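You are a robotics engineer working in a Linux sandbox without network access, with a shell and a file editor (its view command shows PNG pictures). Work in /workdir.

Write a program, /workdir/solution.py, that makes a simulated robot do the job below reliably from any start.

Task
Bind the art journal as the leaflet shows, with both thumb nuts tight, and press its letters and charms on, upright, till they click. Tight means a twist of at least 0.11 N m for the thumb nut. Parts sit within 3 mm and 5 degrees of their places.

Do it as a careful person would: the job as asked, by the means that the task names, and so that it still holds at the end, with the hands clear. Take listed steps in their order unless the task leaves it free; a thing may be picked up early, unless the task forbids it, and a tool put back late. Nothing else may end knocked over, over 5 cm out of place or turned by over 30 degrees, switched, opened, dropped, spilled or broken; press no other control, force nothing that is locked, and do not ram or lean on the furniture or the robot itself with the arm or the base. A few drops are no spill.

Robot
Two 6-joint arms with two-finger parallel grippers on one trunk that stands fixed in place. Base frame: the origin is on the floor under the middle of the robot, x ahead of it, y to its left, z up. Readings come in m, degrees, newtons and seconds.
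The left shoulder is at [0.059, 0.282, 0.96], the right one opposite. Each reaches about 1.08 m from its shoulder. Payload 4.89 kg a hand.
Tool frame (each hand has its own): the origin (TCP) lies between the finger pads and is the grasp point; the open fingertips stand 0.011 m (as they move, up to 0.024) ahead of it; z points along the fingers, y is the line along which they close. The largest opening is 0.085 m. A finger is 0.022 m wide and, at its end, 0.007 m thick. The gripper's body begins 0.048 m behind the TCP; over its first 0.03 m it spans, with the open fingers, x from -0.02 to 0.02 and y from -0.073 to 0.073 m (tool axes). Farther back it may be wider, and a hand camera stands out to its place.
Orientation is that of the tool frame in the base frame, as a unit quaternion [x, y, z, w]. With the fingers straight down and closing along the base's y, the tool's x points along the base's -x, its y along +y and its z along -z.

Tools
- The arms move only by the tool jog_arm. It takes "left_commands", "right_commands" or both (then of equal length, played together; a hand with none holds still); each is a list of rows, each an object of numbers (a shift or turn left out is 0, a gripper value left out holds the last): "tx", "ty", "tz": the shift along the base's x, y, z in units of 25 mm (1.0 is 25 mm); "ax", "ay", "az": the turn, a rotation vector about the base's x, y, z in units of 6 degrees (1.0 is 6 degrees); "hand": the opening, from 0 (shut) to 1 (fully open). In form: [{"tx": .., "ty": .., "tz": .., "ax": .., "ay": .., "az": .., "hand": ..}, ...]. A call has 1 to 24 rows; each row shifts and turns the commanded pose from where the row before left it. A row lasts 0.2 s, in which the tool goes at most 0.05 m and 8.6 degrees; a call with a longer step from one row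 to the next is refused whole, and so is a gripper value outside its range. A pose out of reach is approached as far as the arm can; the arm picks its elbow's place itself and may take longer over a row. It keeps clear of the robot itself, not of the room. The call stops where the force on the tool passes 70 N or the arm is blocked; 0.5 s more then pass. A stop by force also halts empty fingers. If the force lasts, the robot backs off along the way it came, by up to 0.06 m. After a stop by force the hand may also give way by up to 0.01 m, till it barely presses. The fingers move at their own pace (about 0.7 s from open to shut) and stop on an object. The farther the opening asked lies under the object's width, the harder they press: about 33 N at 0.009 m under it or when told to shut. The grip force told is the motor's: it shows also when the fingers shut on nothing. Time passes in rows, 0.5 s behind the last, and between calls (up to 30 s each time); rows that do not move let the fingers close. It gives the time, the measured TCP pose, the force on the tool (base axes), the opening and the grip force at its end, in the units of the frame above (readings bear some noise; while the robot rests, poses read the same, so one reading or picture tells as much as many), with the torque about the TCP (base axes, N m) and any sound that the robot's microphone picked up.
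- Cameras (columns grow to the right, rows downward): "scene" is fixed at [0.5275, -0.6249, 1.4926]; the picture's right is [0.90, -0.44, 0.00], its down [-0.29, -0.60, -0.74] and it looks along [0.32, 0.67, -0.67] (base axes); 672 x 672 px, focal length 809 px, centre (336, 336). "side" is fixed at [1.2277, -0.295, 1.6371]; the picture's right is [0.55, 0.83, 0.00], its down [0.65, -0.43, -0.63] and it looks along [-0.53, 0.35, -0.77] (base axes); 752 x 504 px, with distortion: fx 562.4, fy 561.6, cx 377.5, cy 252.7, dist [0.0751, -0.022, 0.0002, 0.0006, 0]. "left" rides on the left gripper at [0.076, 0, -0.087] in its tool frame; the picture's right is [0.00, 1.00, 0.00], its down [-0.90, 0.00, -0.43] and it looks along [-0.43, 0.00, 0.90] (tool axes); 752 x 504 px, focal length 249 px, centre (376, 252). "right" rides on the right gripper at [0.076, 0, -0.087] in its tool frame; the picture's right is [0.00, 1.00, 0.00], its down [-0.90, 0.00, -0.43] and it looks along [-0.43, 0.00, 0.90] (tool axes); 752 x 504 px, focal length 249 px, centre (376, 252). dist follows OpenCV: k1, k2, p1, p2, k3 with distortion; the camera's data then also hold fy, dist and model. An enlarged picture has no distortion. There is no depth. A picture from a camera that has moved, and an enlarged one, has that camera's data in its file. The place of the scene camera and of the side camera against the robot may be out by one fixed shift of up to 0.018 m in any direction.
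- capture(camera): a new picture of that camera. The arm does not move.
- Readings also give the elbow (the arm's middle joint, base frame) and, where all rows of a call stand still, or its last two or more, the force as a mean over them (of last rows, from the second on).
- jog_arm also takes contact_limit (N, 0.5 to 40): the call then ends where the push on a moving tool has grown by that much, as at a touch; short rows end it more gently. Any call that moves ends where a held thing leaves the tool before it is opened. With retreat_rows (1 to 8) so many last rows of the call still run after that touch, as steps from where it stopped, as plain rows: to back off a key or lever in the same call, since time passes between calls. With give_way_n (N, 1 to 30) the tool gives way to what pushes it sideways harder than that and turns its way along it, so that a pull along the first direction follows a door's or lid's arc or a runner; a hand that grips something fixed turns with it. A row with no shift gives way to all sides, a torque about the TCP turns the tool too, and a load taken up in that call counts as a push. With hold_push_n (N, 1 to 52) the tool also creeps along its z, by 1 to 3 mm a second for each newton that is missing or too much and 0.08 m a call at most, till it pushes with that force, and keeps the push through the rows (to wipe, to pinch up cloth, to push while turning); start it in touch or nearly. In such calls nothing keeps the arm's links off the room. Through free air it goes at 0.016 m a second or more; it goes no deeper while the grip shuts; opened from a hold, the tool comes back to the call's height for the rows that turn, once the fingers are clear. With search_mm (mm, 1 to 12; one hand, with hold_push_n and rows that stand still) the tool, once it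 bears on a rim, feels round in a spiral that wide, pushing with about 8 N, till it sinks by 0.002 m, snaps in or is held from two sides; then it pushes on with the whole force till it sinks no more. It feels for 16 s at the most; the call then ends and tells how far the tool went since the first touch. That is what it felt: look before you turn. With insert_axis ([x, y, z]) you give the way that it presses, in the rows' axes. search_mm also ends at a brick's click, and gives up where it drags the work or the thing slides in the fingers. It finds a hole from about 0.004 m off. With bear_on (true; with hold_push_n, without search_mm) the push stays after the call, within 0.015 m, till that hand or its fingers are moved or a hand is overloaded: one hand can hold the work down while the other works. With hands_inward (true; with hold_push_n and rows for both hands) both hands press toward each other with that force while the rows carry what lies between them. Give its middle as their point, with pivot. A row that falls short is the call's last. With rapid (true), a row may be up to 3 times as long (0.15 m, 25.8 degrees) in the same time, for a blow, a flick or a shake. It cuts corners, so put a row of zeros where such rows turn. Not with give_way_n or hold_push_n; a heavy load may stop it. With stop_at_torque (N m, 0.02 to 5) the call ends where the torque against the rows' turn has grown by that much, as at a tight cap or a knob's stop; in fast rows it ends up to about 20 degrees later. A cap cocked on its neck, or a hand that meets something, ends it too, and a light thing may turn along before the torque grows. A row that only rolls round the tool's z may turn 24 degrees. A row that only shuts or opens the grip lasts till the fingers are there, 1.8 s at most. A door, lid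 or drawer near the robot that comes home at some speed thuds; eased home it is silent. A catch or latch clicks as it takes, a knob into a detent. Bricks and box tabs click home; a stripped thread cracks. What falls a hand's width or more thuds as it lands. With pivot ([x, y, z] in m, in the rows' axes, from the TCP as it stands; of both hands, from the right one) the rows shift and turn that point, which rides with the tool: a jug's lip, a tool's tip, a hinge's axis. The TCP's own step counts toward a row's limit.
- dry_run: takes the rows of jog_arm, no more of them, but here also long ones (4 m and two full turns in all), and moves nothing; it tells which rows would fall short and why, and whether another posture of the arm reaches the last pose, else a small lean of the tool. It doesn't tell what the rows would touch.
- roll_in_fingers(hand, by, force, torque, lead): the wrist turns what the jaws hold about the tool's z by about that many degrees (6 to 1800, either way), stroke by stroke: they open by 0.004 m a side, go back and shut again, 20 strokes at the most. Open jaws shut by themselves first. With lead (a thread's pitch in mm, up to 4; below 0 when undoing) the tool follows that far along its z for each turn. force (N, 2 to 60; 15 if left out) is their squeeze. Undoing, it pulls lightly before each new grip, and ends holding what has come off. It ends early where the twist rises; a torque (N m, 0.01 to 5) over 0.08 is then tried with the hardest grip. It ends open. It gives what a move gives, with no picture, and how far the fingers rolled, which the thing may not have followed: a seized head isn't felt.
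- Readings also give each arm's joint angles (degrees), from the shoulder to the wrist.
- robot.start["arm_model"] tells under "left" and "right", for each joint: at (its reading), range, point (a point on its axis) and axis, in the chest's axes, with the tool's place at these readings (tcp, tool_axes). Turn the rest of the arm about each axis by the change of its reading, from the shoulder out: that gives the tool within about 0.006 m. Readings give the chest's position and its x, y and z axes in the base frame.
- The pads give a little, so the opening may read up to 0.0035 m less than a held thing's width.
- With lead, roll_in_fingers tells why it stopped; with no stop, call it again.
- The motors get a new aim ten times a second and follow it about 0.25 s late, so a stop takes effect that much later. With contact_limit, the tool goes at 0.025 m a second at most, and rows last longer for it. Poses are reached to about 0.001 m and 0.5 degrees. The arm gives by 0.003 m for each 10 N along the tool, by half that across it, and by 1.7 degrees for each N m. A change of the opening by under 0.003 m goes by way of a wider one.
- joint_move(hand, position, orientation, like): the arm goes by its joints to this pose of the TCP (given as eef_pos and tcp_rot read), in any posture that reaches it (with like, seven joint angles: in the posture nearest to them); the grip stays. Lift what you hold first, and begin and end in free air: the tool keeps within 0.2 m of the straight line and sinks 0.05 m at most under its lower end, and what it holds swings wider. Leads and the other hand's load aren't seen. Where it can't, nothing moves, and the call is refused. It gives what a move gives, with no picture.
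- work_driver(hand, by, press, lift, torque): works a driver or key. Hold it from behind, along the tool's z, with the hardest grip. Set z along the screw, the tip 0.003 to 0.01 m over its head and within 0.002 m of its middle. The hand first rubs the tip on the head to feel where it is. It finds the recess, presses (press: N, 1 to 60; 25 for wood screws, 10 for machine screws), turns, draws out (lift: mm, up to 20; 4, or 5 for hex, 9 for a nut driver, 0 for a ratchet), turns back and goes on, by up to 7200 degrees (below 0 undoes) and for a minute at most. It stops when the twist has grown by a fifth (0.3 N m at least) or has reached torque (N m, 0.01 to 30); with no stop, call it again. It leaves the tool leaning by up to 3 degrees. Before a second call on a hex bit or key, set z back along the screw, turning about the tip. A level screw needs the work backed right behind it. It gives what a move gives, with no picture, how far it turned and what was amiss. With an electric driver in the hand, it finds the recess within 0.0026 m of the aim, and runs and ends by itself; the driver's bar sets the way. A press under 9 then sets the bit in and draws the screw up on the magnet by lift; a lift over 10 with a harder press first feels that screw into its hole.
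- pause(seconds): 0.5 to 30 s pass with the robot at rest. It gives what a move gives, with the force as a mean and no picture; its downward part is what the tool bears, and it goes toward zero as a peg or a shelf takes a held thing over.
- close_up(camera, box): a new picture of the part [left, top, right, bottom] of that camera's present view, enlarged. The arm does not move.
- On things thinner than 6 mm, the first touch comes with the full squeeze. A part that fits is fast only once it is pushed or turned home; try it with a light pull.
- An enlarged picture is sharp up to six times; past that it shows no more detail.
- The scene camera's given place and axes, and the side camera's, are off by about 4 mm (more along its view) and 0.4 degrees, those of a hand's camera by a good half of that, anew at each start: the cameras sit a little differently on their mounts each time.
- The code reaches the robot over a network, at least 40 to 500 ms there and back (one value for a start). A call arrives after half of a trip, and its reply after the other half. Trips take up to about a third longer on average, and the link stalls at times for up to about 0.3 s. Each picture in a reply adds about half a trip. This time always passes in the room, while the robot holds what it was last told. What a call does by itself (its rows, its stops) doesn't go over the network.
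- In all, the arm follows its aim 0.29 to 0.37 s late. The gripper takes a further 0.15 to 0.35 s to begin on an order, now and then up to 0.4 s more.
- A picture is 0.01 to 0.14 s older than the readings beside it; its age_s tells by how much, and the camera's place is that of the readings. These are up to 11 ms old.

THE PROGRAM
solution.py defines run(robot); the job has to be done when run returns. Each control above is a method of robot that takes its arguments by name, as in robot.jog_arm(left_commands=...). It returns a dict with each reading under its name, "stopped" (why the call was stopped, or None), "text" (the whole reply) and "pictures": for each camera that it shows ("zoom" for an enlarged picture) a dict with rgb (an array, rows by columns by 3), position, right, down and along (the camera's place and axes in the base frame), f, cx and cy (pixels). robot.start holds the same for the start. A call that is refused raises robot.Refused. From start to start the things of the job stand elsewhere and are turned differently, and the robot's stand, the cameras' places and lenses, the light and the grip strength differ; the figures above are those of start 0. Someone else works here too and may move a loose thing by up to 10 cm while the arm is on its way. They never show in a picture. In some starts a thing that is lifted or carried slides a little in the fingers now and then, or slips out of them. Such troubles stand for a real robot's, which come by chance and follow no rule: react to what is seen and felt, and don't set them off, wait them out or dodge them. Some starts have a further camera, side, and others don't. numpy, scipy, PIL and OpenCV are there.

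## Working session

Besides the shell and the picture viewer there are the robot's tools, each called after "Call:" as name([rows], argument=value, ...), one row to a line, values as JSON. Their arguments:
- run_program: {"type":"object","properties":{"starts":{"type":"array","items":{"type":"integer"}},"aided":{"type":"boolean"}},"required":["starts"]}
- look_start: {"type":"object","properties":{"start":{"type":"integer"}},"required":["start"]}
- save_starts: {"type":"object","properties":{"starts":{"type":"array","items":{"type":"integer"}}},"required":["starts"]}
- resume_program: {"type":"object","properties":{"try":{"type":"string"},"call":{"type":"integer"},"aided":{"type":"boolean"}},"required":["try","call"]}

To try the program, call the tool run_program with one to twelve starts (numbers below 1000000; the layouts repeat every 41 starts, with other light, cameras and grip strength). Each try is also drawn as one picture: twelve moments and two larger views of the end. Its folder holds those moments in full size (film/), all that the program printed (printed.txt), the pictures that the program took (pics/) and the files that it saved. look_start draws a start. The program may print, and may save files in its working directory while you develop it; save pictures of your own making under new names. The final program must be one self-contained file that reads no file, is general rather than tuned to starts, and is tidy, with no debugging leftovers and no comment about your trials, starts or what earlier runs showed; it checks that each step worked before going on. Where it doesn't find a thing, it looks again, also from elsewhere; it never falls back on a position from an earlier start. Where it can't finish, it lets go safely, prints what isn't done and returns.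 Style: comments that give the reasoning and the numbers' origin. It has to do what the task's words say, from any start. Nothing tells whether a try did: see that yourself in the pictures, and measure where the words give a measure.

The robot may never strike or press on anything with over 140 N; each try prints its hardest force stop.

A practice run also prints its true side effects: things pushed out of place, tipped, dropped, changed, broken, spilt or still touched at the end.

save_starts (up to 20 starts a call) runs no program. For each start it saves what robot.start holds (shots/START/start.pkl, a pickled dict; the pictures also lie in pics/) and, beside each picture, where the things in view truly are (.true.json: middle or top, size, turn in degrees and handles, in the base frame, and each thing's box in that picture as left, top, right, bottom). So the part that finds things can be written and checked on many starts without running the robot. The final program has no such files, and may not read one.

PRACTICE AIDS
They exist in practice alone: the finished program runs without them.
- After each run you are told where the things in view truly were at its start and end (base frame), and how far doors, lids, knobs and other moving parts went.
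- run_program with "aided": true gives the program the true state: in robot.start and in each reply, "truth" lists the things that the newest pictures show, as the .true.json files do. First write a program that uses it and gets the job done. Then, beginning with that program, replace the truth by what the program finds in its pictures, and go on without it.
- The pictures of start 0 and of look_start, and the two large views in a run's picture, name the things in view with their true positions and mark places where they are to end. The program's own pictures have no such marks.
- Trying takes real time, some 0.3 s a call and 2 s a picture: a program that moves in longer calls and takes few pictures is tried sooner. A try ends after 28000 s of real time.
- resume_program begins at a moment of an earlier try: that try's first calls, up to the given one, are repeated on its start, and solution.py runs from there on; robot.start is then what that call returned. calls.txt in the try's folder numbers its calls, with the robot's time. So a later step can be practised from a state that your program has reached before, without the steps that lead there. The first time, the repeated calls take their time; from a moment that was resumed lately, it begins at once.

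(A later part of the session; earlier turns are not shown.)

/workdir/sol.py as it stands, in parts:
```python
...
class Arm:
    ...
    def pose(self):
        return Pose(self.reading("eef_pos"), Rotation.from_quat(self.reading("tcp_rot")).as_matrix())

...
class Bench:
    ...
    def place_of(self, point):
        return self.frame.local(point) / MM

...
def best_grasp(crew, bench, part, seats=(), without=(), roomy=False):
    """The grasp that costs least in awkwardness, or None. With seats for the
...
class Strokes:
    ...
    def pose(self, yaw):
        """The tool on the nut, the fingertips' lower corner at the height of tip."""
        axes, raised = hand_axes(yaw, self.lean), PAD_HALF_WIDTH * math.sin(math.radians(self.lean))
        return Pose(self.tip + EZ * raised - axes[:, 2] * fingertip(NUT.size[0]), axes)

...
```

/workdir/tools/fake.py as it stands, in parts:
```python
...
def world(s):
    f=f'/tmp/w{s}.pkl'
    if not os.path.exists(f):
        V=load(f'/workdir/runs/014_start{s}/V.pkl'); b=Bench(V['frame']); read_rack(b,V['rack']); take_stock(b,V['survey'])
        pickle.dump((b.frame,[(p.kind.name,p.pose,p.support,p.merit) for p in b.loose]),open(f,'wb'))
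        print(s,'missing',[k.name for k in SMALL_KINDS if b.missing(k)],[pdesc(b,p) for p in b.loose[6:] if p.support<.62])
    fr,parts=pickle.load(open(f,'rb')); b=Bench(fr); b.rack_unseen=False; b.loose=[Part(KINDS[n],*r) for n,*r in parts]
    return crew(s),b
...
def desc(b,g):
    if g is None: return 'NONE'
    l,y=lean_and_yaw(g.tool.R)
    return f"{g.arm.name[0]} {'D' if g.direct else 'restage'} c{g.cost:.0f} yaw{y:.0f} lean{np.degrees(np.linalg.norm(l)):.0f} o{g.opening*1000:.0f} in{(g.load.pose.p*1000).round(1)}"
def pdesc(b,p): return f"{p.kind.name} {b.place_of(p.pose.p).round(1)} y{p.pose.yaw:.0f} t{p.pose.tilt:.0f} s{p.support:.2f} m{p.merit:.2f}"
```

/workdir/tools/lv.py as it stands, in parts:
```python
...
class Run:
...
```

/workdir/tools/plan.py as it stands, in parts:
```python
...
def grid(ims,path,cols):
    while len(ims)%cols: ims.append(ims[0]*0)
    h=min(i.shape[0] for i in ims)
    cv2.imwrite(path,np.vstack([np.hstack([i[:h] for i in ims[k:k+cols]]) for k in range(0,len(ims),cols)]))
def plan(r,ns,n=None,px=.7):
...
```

```bash
cd /workdir && export OMP_NUM_THREADS=1; (python3 tools/dry.py 21 | grep -E "bar|nut|letter A|heart" ; python3 tools/dry.py 12 | grep -E "strip|nut|letter A") > /tmp/d1.txt & python3 - <<'E'
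import sys; sys.path[:0]=['/workdir','/workdir/tools']
import lv, plan, cv2, numpy as np, fake
from sol import *
ims=[]
for s,n0 in ((18,12),(22,7)):
    r=lv.Run(f'020_start{s}'); im=plan.plan(r,range(n0+2,n0+8),px=.8); ims.append(im)
    c,b=fake.world(s)
    for p in b.loose[6:]:
        if p.kind.long and b.place_of(p.pose.p)[0]>85: print(s,fake.pdesc(b,p),p.pose.R[:,2].round(2),fake.desc(b,best_grasp(c,b,p)))
plan.grid(ims,'/tmp/a.png',2)
E
wait; cat /tmp/d1.txt | cut -c1-150
```

```text
18 spacer strip [125.8 297.7  -2.3] y79 t13 s0.71 m0.78 [ 0.22 -0.    0.98] NONE
22 spine bar [ 91.5 -45.    3.5] y90 t0 s0.78 m0.51 [0. 0. 1.] NONE
22 spacer strip [122.8 352.2  -2.8] y99 t30 s0.63 m0.67 [0.49 0.08 0.87] l restage c126 yaw-81 lean0 o28 in[60.  -0.  18.8]
  spine bar [ 18.  -98.9   3.5] y12 t0 s0.97 m0.81 r restage c106 yaw12 lean6 o29 in[ 0.   0.  23.3]
  spine bar [ 20.  -90.    3.5] y180 t0 s0.97 m0.81 r restage c110 yaw-0 lean6 o24 in[ 0.   0.  22.8]
  spine bar [-30.  -80.    3.5] y-0 t0 s0.97 m0.81 l restage c104 yaw-0 lean0 o23 in[-60.   -0.   21.2]
  spine bar [-20.  460.   -5.5] y-0 t0 s0.97 m0.81 l D c7 yaw-0 lean0 o28 in[-18.   -0.   21.2]
  thumb nut [49.8 72.1  6. ] y129 t0 s0.81 m0.66 l D c30 yaw-75 lean10 o26 in[-3.   0.  22.7]
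  thumb nut [-23.2 105.9   6. ] y15 t0 s0.80 m0.63 l D c19 yaw30 lean10 o26 in[-0.   0.  22.1]
  letter A [90.2 81.1  5. ] y89 t0 s0.84 m0.52 l restage c114 yaw88 lean13 o32 in[-0.   0.  24.3]
  letter A [-30. 200.   5.] y-0 t0 s0.84 m0.52 l D c16 yaw90 lean0 o32 in[-3.  0. 21.]
  heart charm [ 16.8 153.    5. ] y-140 t0 s0.86 m0.60 l restage c70 yaw0 lean0 o32 in[ 0.   0.  19.5]
  heart charm [-30. 180.   5.] y-135 t0 s0.86 m0.60 l D c33 yaw15 lean15 o32 in[ 0.   0.  23.9]
21 K [ 0.86 -0.04] sim 932 calls 397 real 63 ['restage spine bar', 'restage spine bar', 'drag spine bar [-30. -80.   3.]', 'restage spine bar', 'nut l
  spacer strip [ 41.9 325.   10.2] y90 t0 s0.86 m0.75 l D c9 yaw90 lean0 o28 in[ 0.  0. 21.]
  spacer strip [ 83.8 325.   10.2] y90 t0 s0.74 m0.74 l D c9 yaw90 lean0 o28 in[ 0.  0. 21.]
  spacer strip [  4.1 376.8   9.5] y79 t5 s0.84 m0.81 l D c17 yaw79 lean5 o28 in[ 0.   0.  22.9]
  spacer strip [ 54.1 215.3   7.8] y165 t7 s0.85 m0.79 l D c7 yaw-15 lean5 o28 in[ 0.   0.  20.3]
  letter A [-76.1 201.    5. ] y-21 t0 s0.90 m0.54 l restage c72 yaw-21 lean0 o30 in[ 0.   0.  19.6]
  thumb nut [-112.7  369.8    0.7] y93 t89 s0.70 m0.37 l restage c99 yaw2 lean40 o26 in[ 0.   0.  21.3]
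  spacer strip [-109.2  368.1   -6.8] y90 t0 s0.71 m0.74 l restage c104 yaw-90 lean0 o28 in[-60.    0.   22.5]
  spacer strip [-20.  450.   -6.8] y180 t0 s0.71 m0.74 l D c1 yaw-0 lean0 o28 in[ 0.   0.  22.5]
  thumb nut [ 90.1 -75.2   6. ] y9 t0 s0.76 m0.69 l D c5 yaw-45 lean0 o26 in[ 0.   0.  20.3]
  thumb nut [-30. 320.   6.] y90 t0 s0.70 m0.37 l D c0 yaw0 lean0 o26 in[ 0.   0.  20.3]
  letter A [-30. 160.   5.] y-0 t0 s0.90 m0.54 l D c15 yaw90 lean0 o32 in[-3.  0. 21.]
12 K [0.76 0.06] sim 744 calls 336 real 41 ['drag spacer strip None', 'restage letter A', 'drag spacer strip None', 'restage thumb nut', 'drag spacer 
```

View /tmp/a.png

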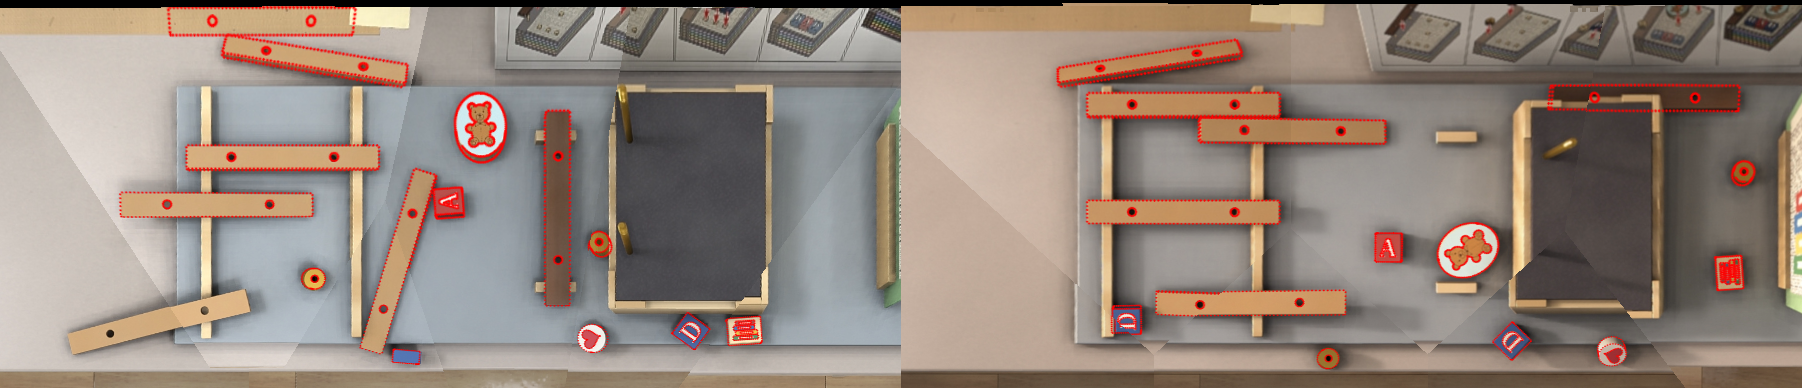

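```bash
cd /workdir; ls; wc -l src/*; ls runs | tail -30
```

```text
__pycache__
bench4.pkl
exp
geo.pkl
pics
runs
shots
sol.py
solution.py
src
start0
tools
view
xlib.py
   183 src/10_core.py
   197 src/20_arm.py
    88 src/30_calib.py
   240 src/35_shapes.py
   129 src/40_bench.py
   161 src/45_kinds.py
   342 src/48_finder.py
    88 src/50_motion.py
   174 src/55_survey.py
   219 src/60_grasping.py
   249 src/65_handling.py
   389 src/70_fitting.py
    75 src/80_job.py
  2534 total
014_start11
014_start2
014_start3
014_start4
014_start5
014_start6
014_start7
014_start8
014_start9
015_start4
016_start4
016_start45
017_start4
018_start19
018_start4
018_start7
018_start8
019_start8
020_start12
020_start13
020_start14
020_start15
020_start16
020_start17
020_start18
020_start19
020_start20
020_start21
020_start22
020_start23
```

```bash
cd /workdir; cat src/10_core.py src/20_arm.py
```

```text
import functools
import itertools
import math

import cv2
import numpy as np
from scipy.optimize import linear_sum_assignment
from scipy.sparse import coo_matrix
from scipy.sparse.csgraph import connected_components
from scipy.spatial.transform import Rotation

MM = 0.001
EX, EY, EZ = np.eye(3)


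class Trouble(Exception):
    """A step has failed in a way that trying it again will not mend."""


class Mishap(Exception):
    """A try has gone wrong near a point; after a new look there it can be
    made again."""

    def __init__(self, text, point):
        super().__init__(text)
        self.point = point


# ======================================================================
# Geometry
# ======================================================================

def unit(v):
    v = np.asarray(v, float)
    return v / np.maximum(np.linalg.norm(v, axis=-1, keepdims=True), 1e-12)


def turn(axis, degrees):
    """The rotation matrix for a turn about an axis."""
    return cv2.Rodrigues(unit(axis) * math.radians(degrees))[0]


def rotvec(matrix):
    return Rotation.from_matrix(matrix).as_rotvec()


def angle_between(a, b):
    return math.degrees(math.acos(np.clip(unit(a) @ unit(b), -1, 1)))


def wrapped(degrees, period=360):
    return (degrees + period / 2) % period - period / 2


def least_turn(a, b):
    """The smallest rotation that takes the direction a to b."""
    return turn(np.cross(a, b), angle_between(a, b))


def ball(middle, radius):
    """Some points on a ball."""
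    return middle + radius * unit([way for way in itertools.product((-1, 0, 1), repeat=3) if any(way)])


class Pose:
    """A rigid frame: its origin p and the matrix R of its axes."""

    def __init__(self, p=(0, 0, 0), R=np.eye(3)):
        self.p, self.R = np.array(p, float), np.array(R, float)

    def __matmul__(self, other):
        return Pose(self(other.p), self.R @ other.R)

    def __call__(self, points):
        return np.asarray(points, float) @ self.R.T + self.p

    def local(self, points):
        return (np.asarray(points, float) - self.p) @ self.R

    def inverse(self):
        return Pose(-self.p @ self.R, self.R.T)

    def shifted(self, by):
        return Pose(self.p + by, self.R)

    def nudged(self, step):
        """Shifted by step[:3] and turned by step[3:], in its own axes."""
        return self @ Pose(step[:3], cv2.Rodrigues(np.array(step[3:], float))[0])

    def offset_from(self, other):
        """The step with which other.nudged gives this pose."""
        return np.r_[other.local(self.p), rotvec(other.R.T @ self.R)]

    @property
    def tilt(self):
        return angle_between(self.R[:, 2], EZ)

    @property
    def yaw(self):
        level = least_turn(self.R[:, 2], EZ) @ self.R
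        return math.degrees(math.atan2(level[1, 0], level[0, 0]))


# Fingers straight down, closing along y, the camera on the robot's side.
DOWN = np.diag([-1.0, 1.0, -1.0])


def hand_axes(yaw=0.0, pitch=0.0):
    """Tool axes: the fingers raised forward by pitch, then turned by yaw."""
    return turn(EZ, yaw) @ turn(EY, -pitch) @ DOWN


def lean_and_yaw(axes):
    """Splits tool axes into a turn about the vertical and a lean after it."""
    lean = least_turn(-EZ, axes[:, 2])
    return rotvec(lean), Pose(R=lean.T @ axes @ DOWN).yaw


# ======================================================================
# Pictures
# ======================================================================

# The hand camera as the robot's description gives it: its place and axes in
# the tool frame, and its picture.
CAMERA = Pose([0.076, 0, -0.087], turn(EY, -25.45) @ turn(EZ, 90))
PICTURE_SIZE = np.array([752, 504])
FOCAL_LENGTH = 249.0


class View:
    """A picture and the pose of the camera that took it."""

    def __init__(self, picture):
        self.rgb = np.ascontiguousarray(picture["rgb"])
        self.f = picture["f"]
        # The given centre counts from the picture's edge, indices count from
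        # the first pixel's middle.
        self.centre = np.array([picture["cx"], picture["cy"]]) - 0.5
        axes = np.array([picture[k] for k in ("right", "down", "along")]).T
        self.stated = Pose(picture["position"], Rotation.from_matrix(axes).as_matrix())
        self.pose = self.stated
        self.smooth = cv2.GaussianBlur(self.rgb, (0, 0), 0.7)
        # The arm that bore the camera, its tool's pose, and each hand that
        # may show in the picture, as its pose and its opening.
        self.arm, self.tool, self.hands = None, None, []

    def project(self, points):
        local = self.pose.local(points)
        return local[..., :2] / np.maximum(local[..., 2:], 1e-3) * self.f + self.centre

    def rays(self, pixels):
        flat = (np.asarray(pixels, float) - self.centre) / self.f
        flat = np.concatenate([flat, np.ones(flat.shape[:-1] + (1,))], axis=-1)
        return unit(flat @ self.pose.R.T)

    def on_level(self, pixels, z):
        """Where the pixels' rays meet the height z."""
        rays = self.rays(pixels)
        return self.pose.p + rays * (z - self.pose.p[2]) / rays[..., 2:]

    def holds(self, pixels, margin=1):
        size = np.array(self.rgb.shape[1::-1])
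        return np.all((pixels >= margin) & (pixels <= size - 1 - margin), axis=-1)


def sample(image, pixels):
    """The image's values at fractional pixels, in any array shape."""
    flat = np.asarray(pixels, np.float32).reshape(-1, 2)
    count = len(flat)
    # remap takes maps of at most 32767 a side, so fold the list into rows.
    width = min(max(count, 1), 1024)
    flat = np.resize(flat, (-(-max(count, 1) // width), width, 2))
    values = cv2.remap(image, flat, None, cv2.INTER_LINEAR, borderMode=cv2.BORDER_REPLICATE)
    return values.reshape((-1,) + image.shape[2:])[:count].reshape(
        np.shape(pixels)[:-1] + image.shape[2:])


def meeting_point(origins, rays):
    """The point nearest to some rays, and how far the worst one misses it."""
    across = np.eye(3) - rays[:, :, None] * rays[:, None, :]
    point = np.linalg.lstsq(across.sum(0), np.einsum("nij,nj->i", across, origins), rcond=None)[0]
    miss = np.einsum("nij,nj->ni", across, point - origins)
    return point, np.linalg.norm(miss, axis=1).max()
# ======================================================================
# The arms
# ======================================================================

FULL_OPENING = 0.085
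ROW_SHIFT, ROW_TURN = 0.025, 6.0     # the units of jog_arm's rows
MOST_ROWS = 24
MOST_TURN, MOST_ROLL = 8.0, 23.0     # degrees in a row: a little under what is allowed


def fingertip(opening):
    """How far the fingertips stand ahead of the TCP. They swing on 57 mm
    links; the numbers fit the stated 11 mm (open) and 24 mm (shut)."""
    return math.sqrt(0.05715 ** 2 - (opening / 2 - 0.0049) ** 2) - 0.0328


class Arm:
    """One arm with its gripper and camera."""

    def __init__(self, crew, name):
        self.crew, self.robot, self.name = crew, crew.robot, name
        self.side = 1 if name == "left" else -1
        model = self.robot.start["arm_model"][name]
        joints = np.array(model["point"]) + self.robot.start["chest position"]
        across = unit(model["axis"][1])

        def length(a, b):
            return np.linalg.norm(np.cross(joints[a] - joints[b], across))

        self.shoulder = joints[0]
        self.upper, self.fore = length(1, 3), length(3, 4)
        self.link = np.linalg.norm((joints[6] - joints[5])[:2])
        self.inset = abs((joints[5] - joints[0]) @ across)
        self.hand = self.link + np.linalg.norm(np.array(model["tcp"]) - model["point"][6])
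        self.limits = np.array(model["range"])
        # The camera's mount is known to some millimetres until calibrated.
        self.mount = CAMERA
        self.stated_mounts = []
        # The part in the fingers, with its pose in the tool frame.
        self.load = None

    # ---- readings ----------------------------------------------------

    def reading(self, key):
        return self.crew.readings[f"{self.name}_{key}"]

    @property
    def other(self):
        return self.crew.right if self is self.crew.left else self.crew.left

    @property
    def pose(self):
        return Pose(self.reading("eef_pos"), Rotation.from_quat(self.reading("tcp_rot")).as_matrix())

    @property
    def opening(self):
        return self.reading("gripper_width")

    def spheres(self, *openings):
        """The hand at these openings, with its load, in the tool frame."""
        spheres = [hand_spheres(o) for o in {round(o / MM) for o in openings or (self.opening,)}]
        return np.vstack(spheres + ([self.load.spheres()] if self.load else []))

    def boxes(self):
        """Roughly, the room that the hand and its wrist take up."""
        return [Box(self.pose @ Pose(np.array(middle) * MM), np.array(size) * MM, "hand")
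                for middle, size in (((0, 0, -25), (44, 146, 100)), ((18, 0, -200), (180, 130, 250)))]

    # ---- reach -------------------------------------------------------

    def slack(self, tool):
        """How much farther (m) the arm could stretch at this pose; below
        zero if the pose is out of reach in the elbow-up posture."""
        wrist = tool.p - self.hand * tool.R[:, 2] - self.shoulder
        distance = math.hypot(wrist[0], wrist[1])
        if distance < 2 * self.inset:
            return -1.0
        heading = math.atan2(wrist[1], wrist[0]) + self.side * math.asin(self.inset / distance)
        ahead = np.array([math.cos(heading), math.sin(heading), 0])
        forward, downward = tool.R[:, 2] @ ahead, -tool.R[2, 2]
        if math.hypot(forward, downward) < 0.4:
            return -1.0     # near the wrist's singularity
        pitch = math.atan2(forward, downward)
        out = wrist @ ahead - self.link * math.cos(pitch)
        up = wrist[2] - self.link * math.sin(pitch)
        span = math.hypot(out, up)
        slack = self.upper + self.fore - span
        if slack <= 0:
            return slack
        elbow = math.acos((span ** 2 - self.upper ** 2 - self.fore ** 2) / (2 * self.upper * self.fore))
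        shoulder = math.atan2(out, up) - math.atan2(
            self.fore * math.sin(elbow), self.upper + self.fore * math.cos(elbow))
        link = ahead * math.cos(pitch) + EZ * math.sin(pitch)
        roll = math.atan2(link @ tool.R[:, 1], -link @ tool.R[:, 0])
        angles = np.degrees([shoulder, elbow, shoulder + elbow + pitch, roll])
        limits = self.limits[[1, 3, 4, 6]]
        if np.any(angles < limits[:, 0] + 3) or np.any(angles > limits[:, 1] - 3):
            return -1.0
        return slack

    def unwound(self, tool):
        """The pose's lean and yaw, the yaw counted as the wrist can roll."""
        lean, yaw = lean_and_yaw(tool.R)
        wrist = tool.p - self.hand * tool.R[:, 2] - self.shoulder
        heading = math.degrees(math.atan2(wrist[1], wrist[0]) + self.side * math.asin(
            min(1.0, self.inset / math.hypot(wrist[0], wrist[1]))))
        return lean, heading + wrapped(yaw - heading)

    # ---- moving ------------------------------------------------------

    def jog(self, rows, **options):
        """Plays rows; tells whether they ran to their end."""
        for first in range(0, len(rows), MOST_ROWS):
            chunk = {f"{self.name}_commands": rows[first:first + MOST_ROWS]}
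            try:
                stopped = self.crew.note(self.robot.jog_arm(**chunk, **options))["stopped"]
            except self.robot.Refused as refusal:
                raise Mishap(f"a move was refused ({refusal})", self.pose.p) from refusal
            if self.load and (self.opening < 0.8 * MM or "left the tool" in (stopped or "")):
                load, self.load = self.load, None
                raise Mishap(f"the {load.kind.name} slipped out of the fingers", (self.pose @ load.pose).p)
            if stopped:
                return False
        return True

    def rows_through(self, poses, step, start=None):
        """Rows for straight lines through the poses."""
        rows, last = [], start or self.pose
        for goal in poses:
            (lean0, yaw0), (lean1, yaw1) = self.unwound(last), self.unwound(goal)
            swing = math.hypot(yaw1 - yaw0, math.degrees(np.linalg.norm(lean1 - lean0)))
            count = max(1, math.ceil(max(np.linalg.norm(goal.p - last.p) / step, 1.05 * swing / MOST_TURN)))
            shift, axes = (goal.p - last.p) / count / ROW_SHIFT, last.R
            for part in np.arange(1, count + 1) / count:
                lean = cv2.Rodrigues(lean0 + part * (lean1 - lean0))[0]
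                then = lean @ hand_axes(yaw0 + part * (yaw1 - yaw0))
                spin = np.degrees(rotvec(then @ axes.T)) / ROW_TURN
                rows.append(dict(zip(("tx", "ty", "tz", "ax", "ay", "az"), np.r_[shift, spin].tolist())))
                axes = then
            last = goal
        return rows

    def move(self, *poses, step=0.04, opening=None, limit=None, rest=0):
        """Moves through the poses; with limit (N), only until a touch. Tells
        whether it got there. Giving way at 30 N spares the work if anything
        is in the way, and such calls land truer than plain ones."""
        goal, here = poses[-1], self.pose
        # The arm's aim moves in whole millimetres.
        goal = Pose(here.p + np.round((goal.p - here.p) / MM) * MM, goal.R)
        rows = self.rows_through(poses[:-1] + (goal,), step) + [{} for _ in range(rest)]
        if opening is not None:
            rows[0]["hand"] = opening / FULL_OPENING
        options = {"give_way_n": 30}
        if limit:
            options["contact_limit"] = limit
        return self.jog(rows, **options)

    def grip(self, opening):
        self.jog([{"hand": opening / FULL_OPENING}, {}])

    def release(self, opening):
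        self.load = None
        self.grip(opening)

    # ---- seeing ------------------------------------------------------

    def look(self, points):
        """An enlarged picture that takes in the points."""
        local = (self.pose @ self.mount).local(points)
        pixels = local[:, :2] / np.maximum(local[:, 2:], 0.01) * FOCAL_LENGTH + PICTURE_SIZE / 2
        low, high = (np.clip(corner, 0, PICTURE_SIZE) for corner in (pixels.min(0), pixels.max(0)))
        half = PICTURE_SIZE / 2 * np.clip(((high - low) / PICTURE_SIZE).max(), 1 / 6, 1 / 1.25)
        middle = np.clip((low + high) / 2, half, PICTURE_SIZE - half)
        box = np.round(np.r_[middle - half, middle + half]).astype(int).tolist()
        view = View(self.robot.close_up(camera=self.name, box=box)["pictures"]["zoom"])
        # The tool's position reads truer than the camera's, and the camera's
        # axes finer than the tool's, so each gives its better half.
        self.stated_mounts.append(self.pose.R.T @ view.stated.R)
        stated = Rotation.from_matrix(self.stated_mounts).mean().as_matrix()
        view.arm, view.tool = self, Pose(self.pose.p, view.stated.R @ stated.T)
        view.pose = view.tool @ self.mount
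        view.hands = [(arm.pose, arm.opening) for arm in (self, self.other)]
        return view


class Crew:
    """Both arms, and the newest readings."""

    def __init__(self, robot):
        self.robot, self.readings = robot, robot.start
        self.clicks = 0
        self.left, self.right = Arm(self, "left"), Arm(self, "right")

    def note(self, reply):
        self.readings = reply
        self.clicks += any(sound in str(reply.get("heard")) for sound in ("snap", "click"))
        return reply
```

```bash
cd /workdir; cat src/50_motion.py src/60_grasping.py
```

```text
# ======================================================================
# Getting about
# ======================================================================

def path_between(arm, a, b, spacing=0.012):
    """The poses that Arm.move passes from a to b."""
    (lean0, yaw0), (lean1, yaw1) = arm.unwound(a), arm.unwound(b)
    swing = math.hypot(math.radians(yaw1 - yaw0), np.linalg.norm(lean1 - lean0))
    count = math.ceil((np.linalg.norm(b.p - a.p) + 0.1 * swing) / spacing) + 1
    return [Pose(a.p + part * (b.p - a.p),
                 cv2.Rodrigues(lean0 + part * (lean1 - lean0))[0] @ hand_axes(yaw0 + part * (yaw1 - yaw0)))
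            for part in np.linspace(0, 1, count + 1)]


def route(arm, bench, goal, spheres):
    """Waypoints to the goal: straight if that is clear, else over the top."""
    start, solids = arm.pose, bench.solids() + arm.other.boxes()
    ends = clearance(spheres, [start, goal], solids)
    wanted = min(0.015, ends.min() - 0.5 * MM)
    best = (-np.inf, None)
    for height in (None, 0.11, 0.14, 0.17, 0.21, 0.26):
        for back in (0, 0.03, 0.08) if height else (0,):
            ways = [[goal]]
            if height:
                over = [pose.shifted(EZ * max(0, bench.frame.p[2] + height - pose.p[2]) - back * bench.frame.R[:, 0])
                        for pose in (start, goal)]
                ways = [[over[0], goal], [over[1], goal], over + [goal]]
            for way in ways:
                poses = [p for a, b in zip([start] + way, way) for p in path_between(arm, a, b)]
                if min(arm.slack(pose) for pose in poses[2:] + [goal]) < 0.002:
                    continue
                # The margin grows with the distance from either end.
                away = np.min([[np.linalg.norm(p.p - end.p) for p in poses] for end in (start, goal)], axis=0)
                spare = (clearance(spheres, poses, solids) - np.minimum(0.015, wanted + 0.15 * away)).min()
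                if spare >= 0:
                    return way
                best = max(best, (spare, way), key=lambda choice: choice[0])
    if best[0] + wanted < -1 * MM:
        raise Mishap(f"the {arm.name} arm finds no clear way", goal.p)
    return best[1]


def travel(arm, bench, goal, opening=None, rest=1):
    """Goes to the pose by a clear way."""
    spheres = arm.spheres(arm.opening, arm.opening if opening is None else opening)
    there = np.all(np.abs(goal.offset_from(arm.pose)) < [1.5 * MM] * 3 + [0.02] * 3)
    if there and (opening is None or abs(opening - arm.opening) < MM):
        return
    if not arm.move(*route(arm, bench, goal, spheres), opening=opening, rest=rest):
        raise Mishap(f"the {arm.name} arm was stopped on its way", arm.pose.p)


def park(arm, bench):
    """Takes the arm out of the other one's way."""
    place = np.array([0.48, 0.45 * arm.side, bench.frame.p[2] + 0.27])
    if np.linalg.norm(arm.pose.p - place) > 0.03:
        travel(arm, bench, Pose(place, DOWN), rest=0)


def vantage(arm, bench, points, eye, yaws=range(-120, 121, 15)):
    """A tool pose from which the camera, at the eye or as near to it as the
    arm can get, sees the points past the open fingers."""
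    solids, spheres = bench.solids() + arm.other.boxes(), hand_spheres(85)
    _, yaw_now = arm.unwound(arm.pose)
    home = unit((arm.shoulder - eye) * (1, 1, 0))
    options = []
    for retreat, yaw, pitch in itertools.product(np.arange(0, 0.26, 0.025), yaws, range(-25, 51, 5)):
        axes = hand_axes(yaw, pitch)
        tool = Pose(eye + home * retreat - axes @ CAMERA.p, axes)
        x, y, z = (tool @ CAMERA).local(points).T
        # The picture reaches 45 degrees up and 56 aside; the fingers come in
        # 7 degrees under its middle.
        up, aside = np.degrees(np.arctan2(-y, z)), np.degrees(np.arctan2(np.abs(x), z))
        excess = max(0, up.max() - 43) + max(0, -7 - up.min()) + max(0, aside.max() - 53)
        options.append((5 * excess + 500 * retreat + 0.2 * abs(yaw - yaw_now) + 0.4 * abs(yaw)
                        + 0.4 * abs(pitch - 5) + 0.5 * aside.max(), tool))
    for _, tool in sorted(options, key=lambda option: option[0]):
        if arm.slack(tool) > 0.012 and clearance(spheres, [tool], solids)[0] > 0.02:
            return tool
    raise Mishap(f"the {arm.name} camera has no place to look from", points.mean(0))


def view_from(arm, bench, points, eye, **options):
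    """Takes a picture of the points from near the eye."""
    travel(arm, bench, vantage(arm, bench, points, eye, **options), opening=FULL_OPENING)
    return arm.look(points)


# ======================================================================
# Choosing a grasp
# ======================================================================

PAD_HALF_WIDTH = 11 * MM
APPROACH = 0.045        # the straight way in to a grasp, along the fingers


class Grasp:
    """How an arm can take a part: the tool's pose, the opening on the way in
    and once shut, and the load as it will sit in the fingers. A direct grasp
    also serves to fit the part."""

    def __init__(self, arm, part, tool, opening, width, load, direct, cost):
        self.arm, self.part, self.tool, self.opening, self.width = arm, part, tool, opening, width
        self.load, self.direct, self.cost = load, direct, cost


def closing_lines(part):
    """The directions in which two sides of the part lie opposite."""
    axes = part.pose.R
    if not part.kind.round:
        return list(axes.T[int(part.kind.long):])
    tilted = part.pose.tilt > 12
    level = unit(np.cross(axes[:, 2], EZ if tilted else EX))
    return [turn(axes[:, 2], degrees) @ level for degrees in range(0, 180, 30 if tilted else 15)] + [axes[:, 2]]


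def hand_turnings(part, roomy):
    """Tool axes for gripping the part, each with the line that it closes on.
    The jaws follow a sloping line wholly, in part or not at all; to get at a
    part they may also slope by themselves, or take it across its corners."""
    for line in closing_lines(part):
        slope = math.degrees(math.asin(np.clip(line[2], -1, 1)))
        if abs(slope) > 60:
            continue
        ways = [(0, 0)] + [(share * slope, 0) for share in (0.5, 1) if 3 < abs(share * slope) < 40]
        if not part.kind.round and abs(slope) < 12:
            ways += [(more, 0) for more in (6, -6, 12, -12)] + [(0, 45)] * (not part.kind.long and not roomy)
        for (kept, across), sign in itertools.product(ways, (1, -1)):
            level = turn(EZ, across) @ unit(line * (1, 1, 0))
            y = sign * (level * math.cos(math.radians(kept)) + EZ * math.sin(math.radians(kept)))
            for lean in (0, 5, -5, 10, -10, 15, -15, 22, -22, 30, -30, 40, -40):
                if abs(lean) <= 15 or not roomy:
                    z = turn(y, lean) @ unit(y * y[2] - EZ)
                    yield np.c_[np.cross(y, z), y, z], sign * line


def between_pads(points):
    return points[np.abs(points[:, 0]) <= PAD_HALF_WIDTH]


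def as_gripped(part, tool, line):
    """The part, with its pose in the tool frame, once the jaws have shut on
    it. They centre it, and square it up unless it lies far askew."""
    pose = tool.inverse() @ part.pose
    if angle_between(line, tool.R[:, 1]) < 16:
        pose = Pose(pose.p, least_turn(line @ tool.R, EY) @ pose.R)
    across = between_pads(pose(part.kind.skin))[:, 1]
    return part.at(pose.shifted(-EY * (across.max() + across.min()) / 2))


def set_down_tilt(load, most_lean=40):
    """How far from level the load will be at best when it is set down."""
    lean = angle_between(load.pose.R[:, 2], -EZ)
    return max(0, (min(lean, 180 - lean) if load.kind.plain else lean) - most_lean)


def room_in_seat(bench, load, width, seat):
    """How well (m) the jaws, shut on the load, clear what is on the journal."""
    return clearance(hand_spheres(round(width / MM)), [seat @ load.pose.inverse()], bench.on_top)[0]


def serves(arm, bench, load, width, seats):
    """The seat, of those given, in which the arm can best put the load."""
    tools = [(seat @ load.pose.inverse(), seat) for seat in seats]
    opened = hand_spheres(min(85, round(width / MM) + 5))
    for tool, seat in sorted(tools, key=lambda pair: abs(lean_and_yaw(pair[0].R)[1])):
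        if (min(arm.slack(tool), arm.slack(tool.shifted(0.04 * EZ))) > 4 * MM
                and room_in_seat(bench, load, width, seat) > 1.8 * MM
                and clearance(opened, [tool], bench.ground() + bench.fixtures())[0] > 0.7 * MM):
            return seat
    return None


def mistrust(bench, tool):
    """The cost of a grasp for being like one that has failed, or like such a
    one with the hand turned half round."""
    likenesses = [tool.R[:, 1] @ failed.R[:, 1] for failed in bench.failed_grasps
                  if np.linalg.norm(tool.p - failed.p) < 8 * MM]
    return sum(50 if likeness > 0 else 25 for likeness in likenesses if abs(likeness) > 0.95)


def blocked(spheres, tool, solids):
    centres = tool(spheres[:, :3])
    return any((solid.distance(centres) - spheres[:, 3]).min() < 0.2 * MM for solid in solids)


def sink_jaws(part, axes, aside, gap, solids, headroom):
    """How deep the jaws can go round the part. Gives the tool's pose, the
    width gripped and the share of the part's sides that the pads reach, or None.
    The fingertips keep the headroom, if any, over the part's underside."""
    skin = between_pads((part.pose(part.kind.skin) - part.pose.p) @ axes - aside * EX)
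    if not len(skin):
        return None
    low, high = skin[:, 1].min(), skin[:, 1].max()
    sides = [skin[np.abs(skin[:, 1] - edge) < 1.2 * MM, 2] for edge in (low, high)]
    middle = part.pose.p + axes @ [aside, (low + high) / 2, 0]
    deepest = max(side.max() for side in sides) + MM
    if headroom is not None:
        up = part.pose.R[:, 2] @ axes
        corner = (middle - part.pose.p) @ part.pose.R[:, 2] - PAD_HALF_WIDTH * abs(up[0])
        deepest = min(deepest, (corner + part.kind.size[2] / 2 - headroom) / max(-up[2], 0.1))
    depths = np.arange(deepest, max(side.min() for side in sides) + MM, -0.5 * MM)[:30]
    bites = np.min([np.clip((depths[:, None] - side) / (1.5 * MM), 0, 1).mean(1) for side in sides], axis=0)
    width, opening = high - low, high - low + 2 * gap
    tools = [Pose(middle + axes[:, 2] * (depth - fingertip(width)), axes) for depth in depths[bites > 0.3]]
    spheres = hand_spheres(round(opening / MM))
    if not tools or blocked(spheres, tools[-1], solids):
        return None
    free = clearance(np.vstack([spheres, hand_spheres(round(width / MM))]), tools, solids) > 0.2 * MM
    tool = tools[free.argmax()]
    way_in = [tool.shifted(-back * axes[:, 2]) for back in np.linspace(3 * MM, APPROACH, 10)]
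    if not free.any() or clearance(spheres, way_in, solids).min() < 0.2 * MM:
        return None
    return tool, width, bites[free.argmax()]


def best_grasp(crew, bench, part, seats=(), without=(), roomy=False):
    """The grasp that costs least in awkwardness, or None. With seats for the
    part, direct grasps come first. Roomy asks for an easy grasp only."""
    kind = part.kind
    solids = sorted((solid for solid in bench.solids(part, *without) if solid.distance(part.pose.p) < 0.25),
                    key=lambda solid: solid.distance(part.pose.p))
    if kind in SHEETS:
        return sheet_grasp(crew, bench, part, solids)
    options = []
    for axes, line in hand_turnings(part, roomy):
        load = as_gripped(part, Pose(part.pose.p, axes), line)
        skew, lean_on_part = angle_between(line, axes[:, 1]), angle_between(load.pose.R[:, 2], -EZ)
        cost = 0.1 * abs(lean_and_yaw(axes)[1]) + 0.5 * angle_between(axes[:, 2], -EZ) + 0.8 * skew
        asides = (0, 18, -18, 36, -36, 60, -60) if kind.long else (0, 3, -3, 6, -6)
        rough = Pose(part.pose.p - 0.02 * axes[:, 2], axes)
        arms = [arm for arm in (crew.left, crew.right) if arm.slack(rough) > -0.05 * kind.long]
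        for arm, aside, gap in itertools.product(arms, asides, (5,) if roomy else (5, 2.5)):
            more = cost + 8 * (arm is crew.right) + abs(aside) * (0.4 if kind.long else 2) + 4 * (5 - gap)
            if seats and skew < 13 and lean_on_part < 33 and abs(aside) < 20:
                options.append((more + 0.6 * lean_on_part, True, arm, axes, line, aside * MM, gap * MM))
            options.append((more + 70 + set_down_tilt(load), False, arm, axes, line, aside * MM, gap * MM))
    best = None
    for cost, direct, arm, axes, line, aside, gap in sorted(options, key=lambda option: option[0]):
        if best and cost >= best.cost:
            break
        rough = Pose(part.pose.p + axes @ [aside, 0, -0.02], axes)
        if min(arm.slack(rough), arm.slack(rough.shifted(0.04 * EZ))) < 5 * MM:
            continue
        # Strips are let go above their seat; the rest are held till they sit.
        sunk = sink_jaws(part, axes, aside, gap, solids, 2 * MM if direct and not kind.long else None)
        if sunk is None:
            continue
        tool, width, bite = sunk
        load = as_gripped(part, tool, line)
        cost += 60 * max(0, 0.7 - bite) + mistrust(bench, tool)
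        if direct and (not best or cost < best.cost):
            seat = serves(arm, bench, load, width, seats)
            if seat is None:
                continue
            cost += 5 * max(0, 4 - room_in_seat(bench, load, width, seat) / MM)
        if not best or cost < best.cost:
            best = Grasp(arm, part, tool, width + 2 * gap, width, load, direct, cost)
            if roomy:
                break
    return best


def sheet_holds(kind):
    """Ways to hold a sheet, the best first: the tool's pose on it, the width
    gripped and the opening on the way in."""
    # By the near edge, a page together with its picture panel. The slant lets
    # the hand's body clear the table's edge while the sheet stands in the rack.
    panel = 0 if kind is COVER else 4 * MM
    width = kind.size[2] + panel
    for slant, y, opening in itertools.product((74, 90, 60, 105), (-24, 0, -34, 18), (22, 14)):
        axes = turn(EX, 90) @ hand_axes(0, slant)
        tip = np.array([kind.overlap - kind.size[0] / 2, y * MM, panel / 2])
        yield Pose(tip - axes[:, 2] * fingertip(width), axes), width, opening * MM
    # From above, by the panel or by the stud in the cover's middle.
    relief = kind.relief[-1]
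    width = 2 * relief.half[1]
    for lean, yaw, x in itertools.product((0, 10, 20, 30), (0, 180), (0, -35)):
        if kind is not COVER or (lean < 20 and x == 0):
            axes = turn(EY, -lean) @ hand_axes(yaw)
            tip = relief.pose([x * MM, 0, 0.6 * MM - relief.half[2] + PAD_HALF_WIDTH * math.sin(math.radians(lean))])
            yield Pose(tip - axes[:, 2] * fingertip(width), axes), width, min(width + 12 * MM, FULL_OPENING)


def sheet_grasp(crew, bench, sheet, solids):
    """The best hold on a sheet that is within reach here and over the posts."""
    grasps = []
    for rank, (hold, width, opening) in enumerate(sheet_holds(sheet.kind)):
        tool, load = sheet.pose @ hold, sheet.at(hold.inverse())
        way_in = [tool.shifted(-back * tool.R[:, 2]) for back in np.linspace(0, APPROACH, 10)]
        if clearance(hand_spheres(round(opening / MM)), way_in, solids).min() < 0.5 * MM:
            continue
        for arm in (crew.right, crew.left):
            if (min(map(arm.slack, way_in + [tool.shifted(0.06 * EZ)])) > 5 * MM
                    and serves(arm, bench, load, width, [bench.level(0, 0, POST_TIP)])):
                cost = rank + 10 * (arm is crew.left) + mistrust(bench, tool)
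                grasps.append(Grasp(arm, sheet, tool, opening, width, load, True, cost))
        if grasps and min(grasp.cost for grasp in grasps) <= rank:
            break
    return min(grasps, key=lambda grasp: grasp.cost, default=None)


def lying_on(bench, part):
    """The loose parts that would be lifted with this one."""
    lifts = [Pose(EZ * height * MM) for height in (3, 5, 8, 12, 16, 20)]
    return [other for other in bench.loose if other is not part and other.pose.p[2] > part.pose.p[2] - 8 * MM
            and clearance(part.spheres(), lifts, other.boxes()).min() < -1.2 * MM]
```

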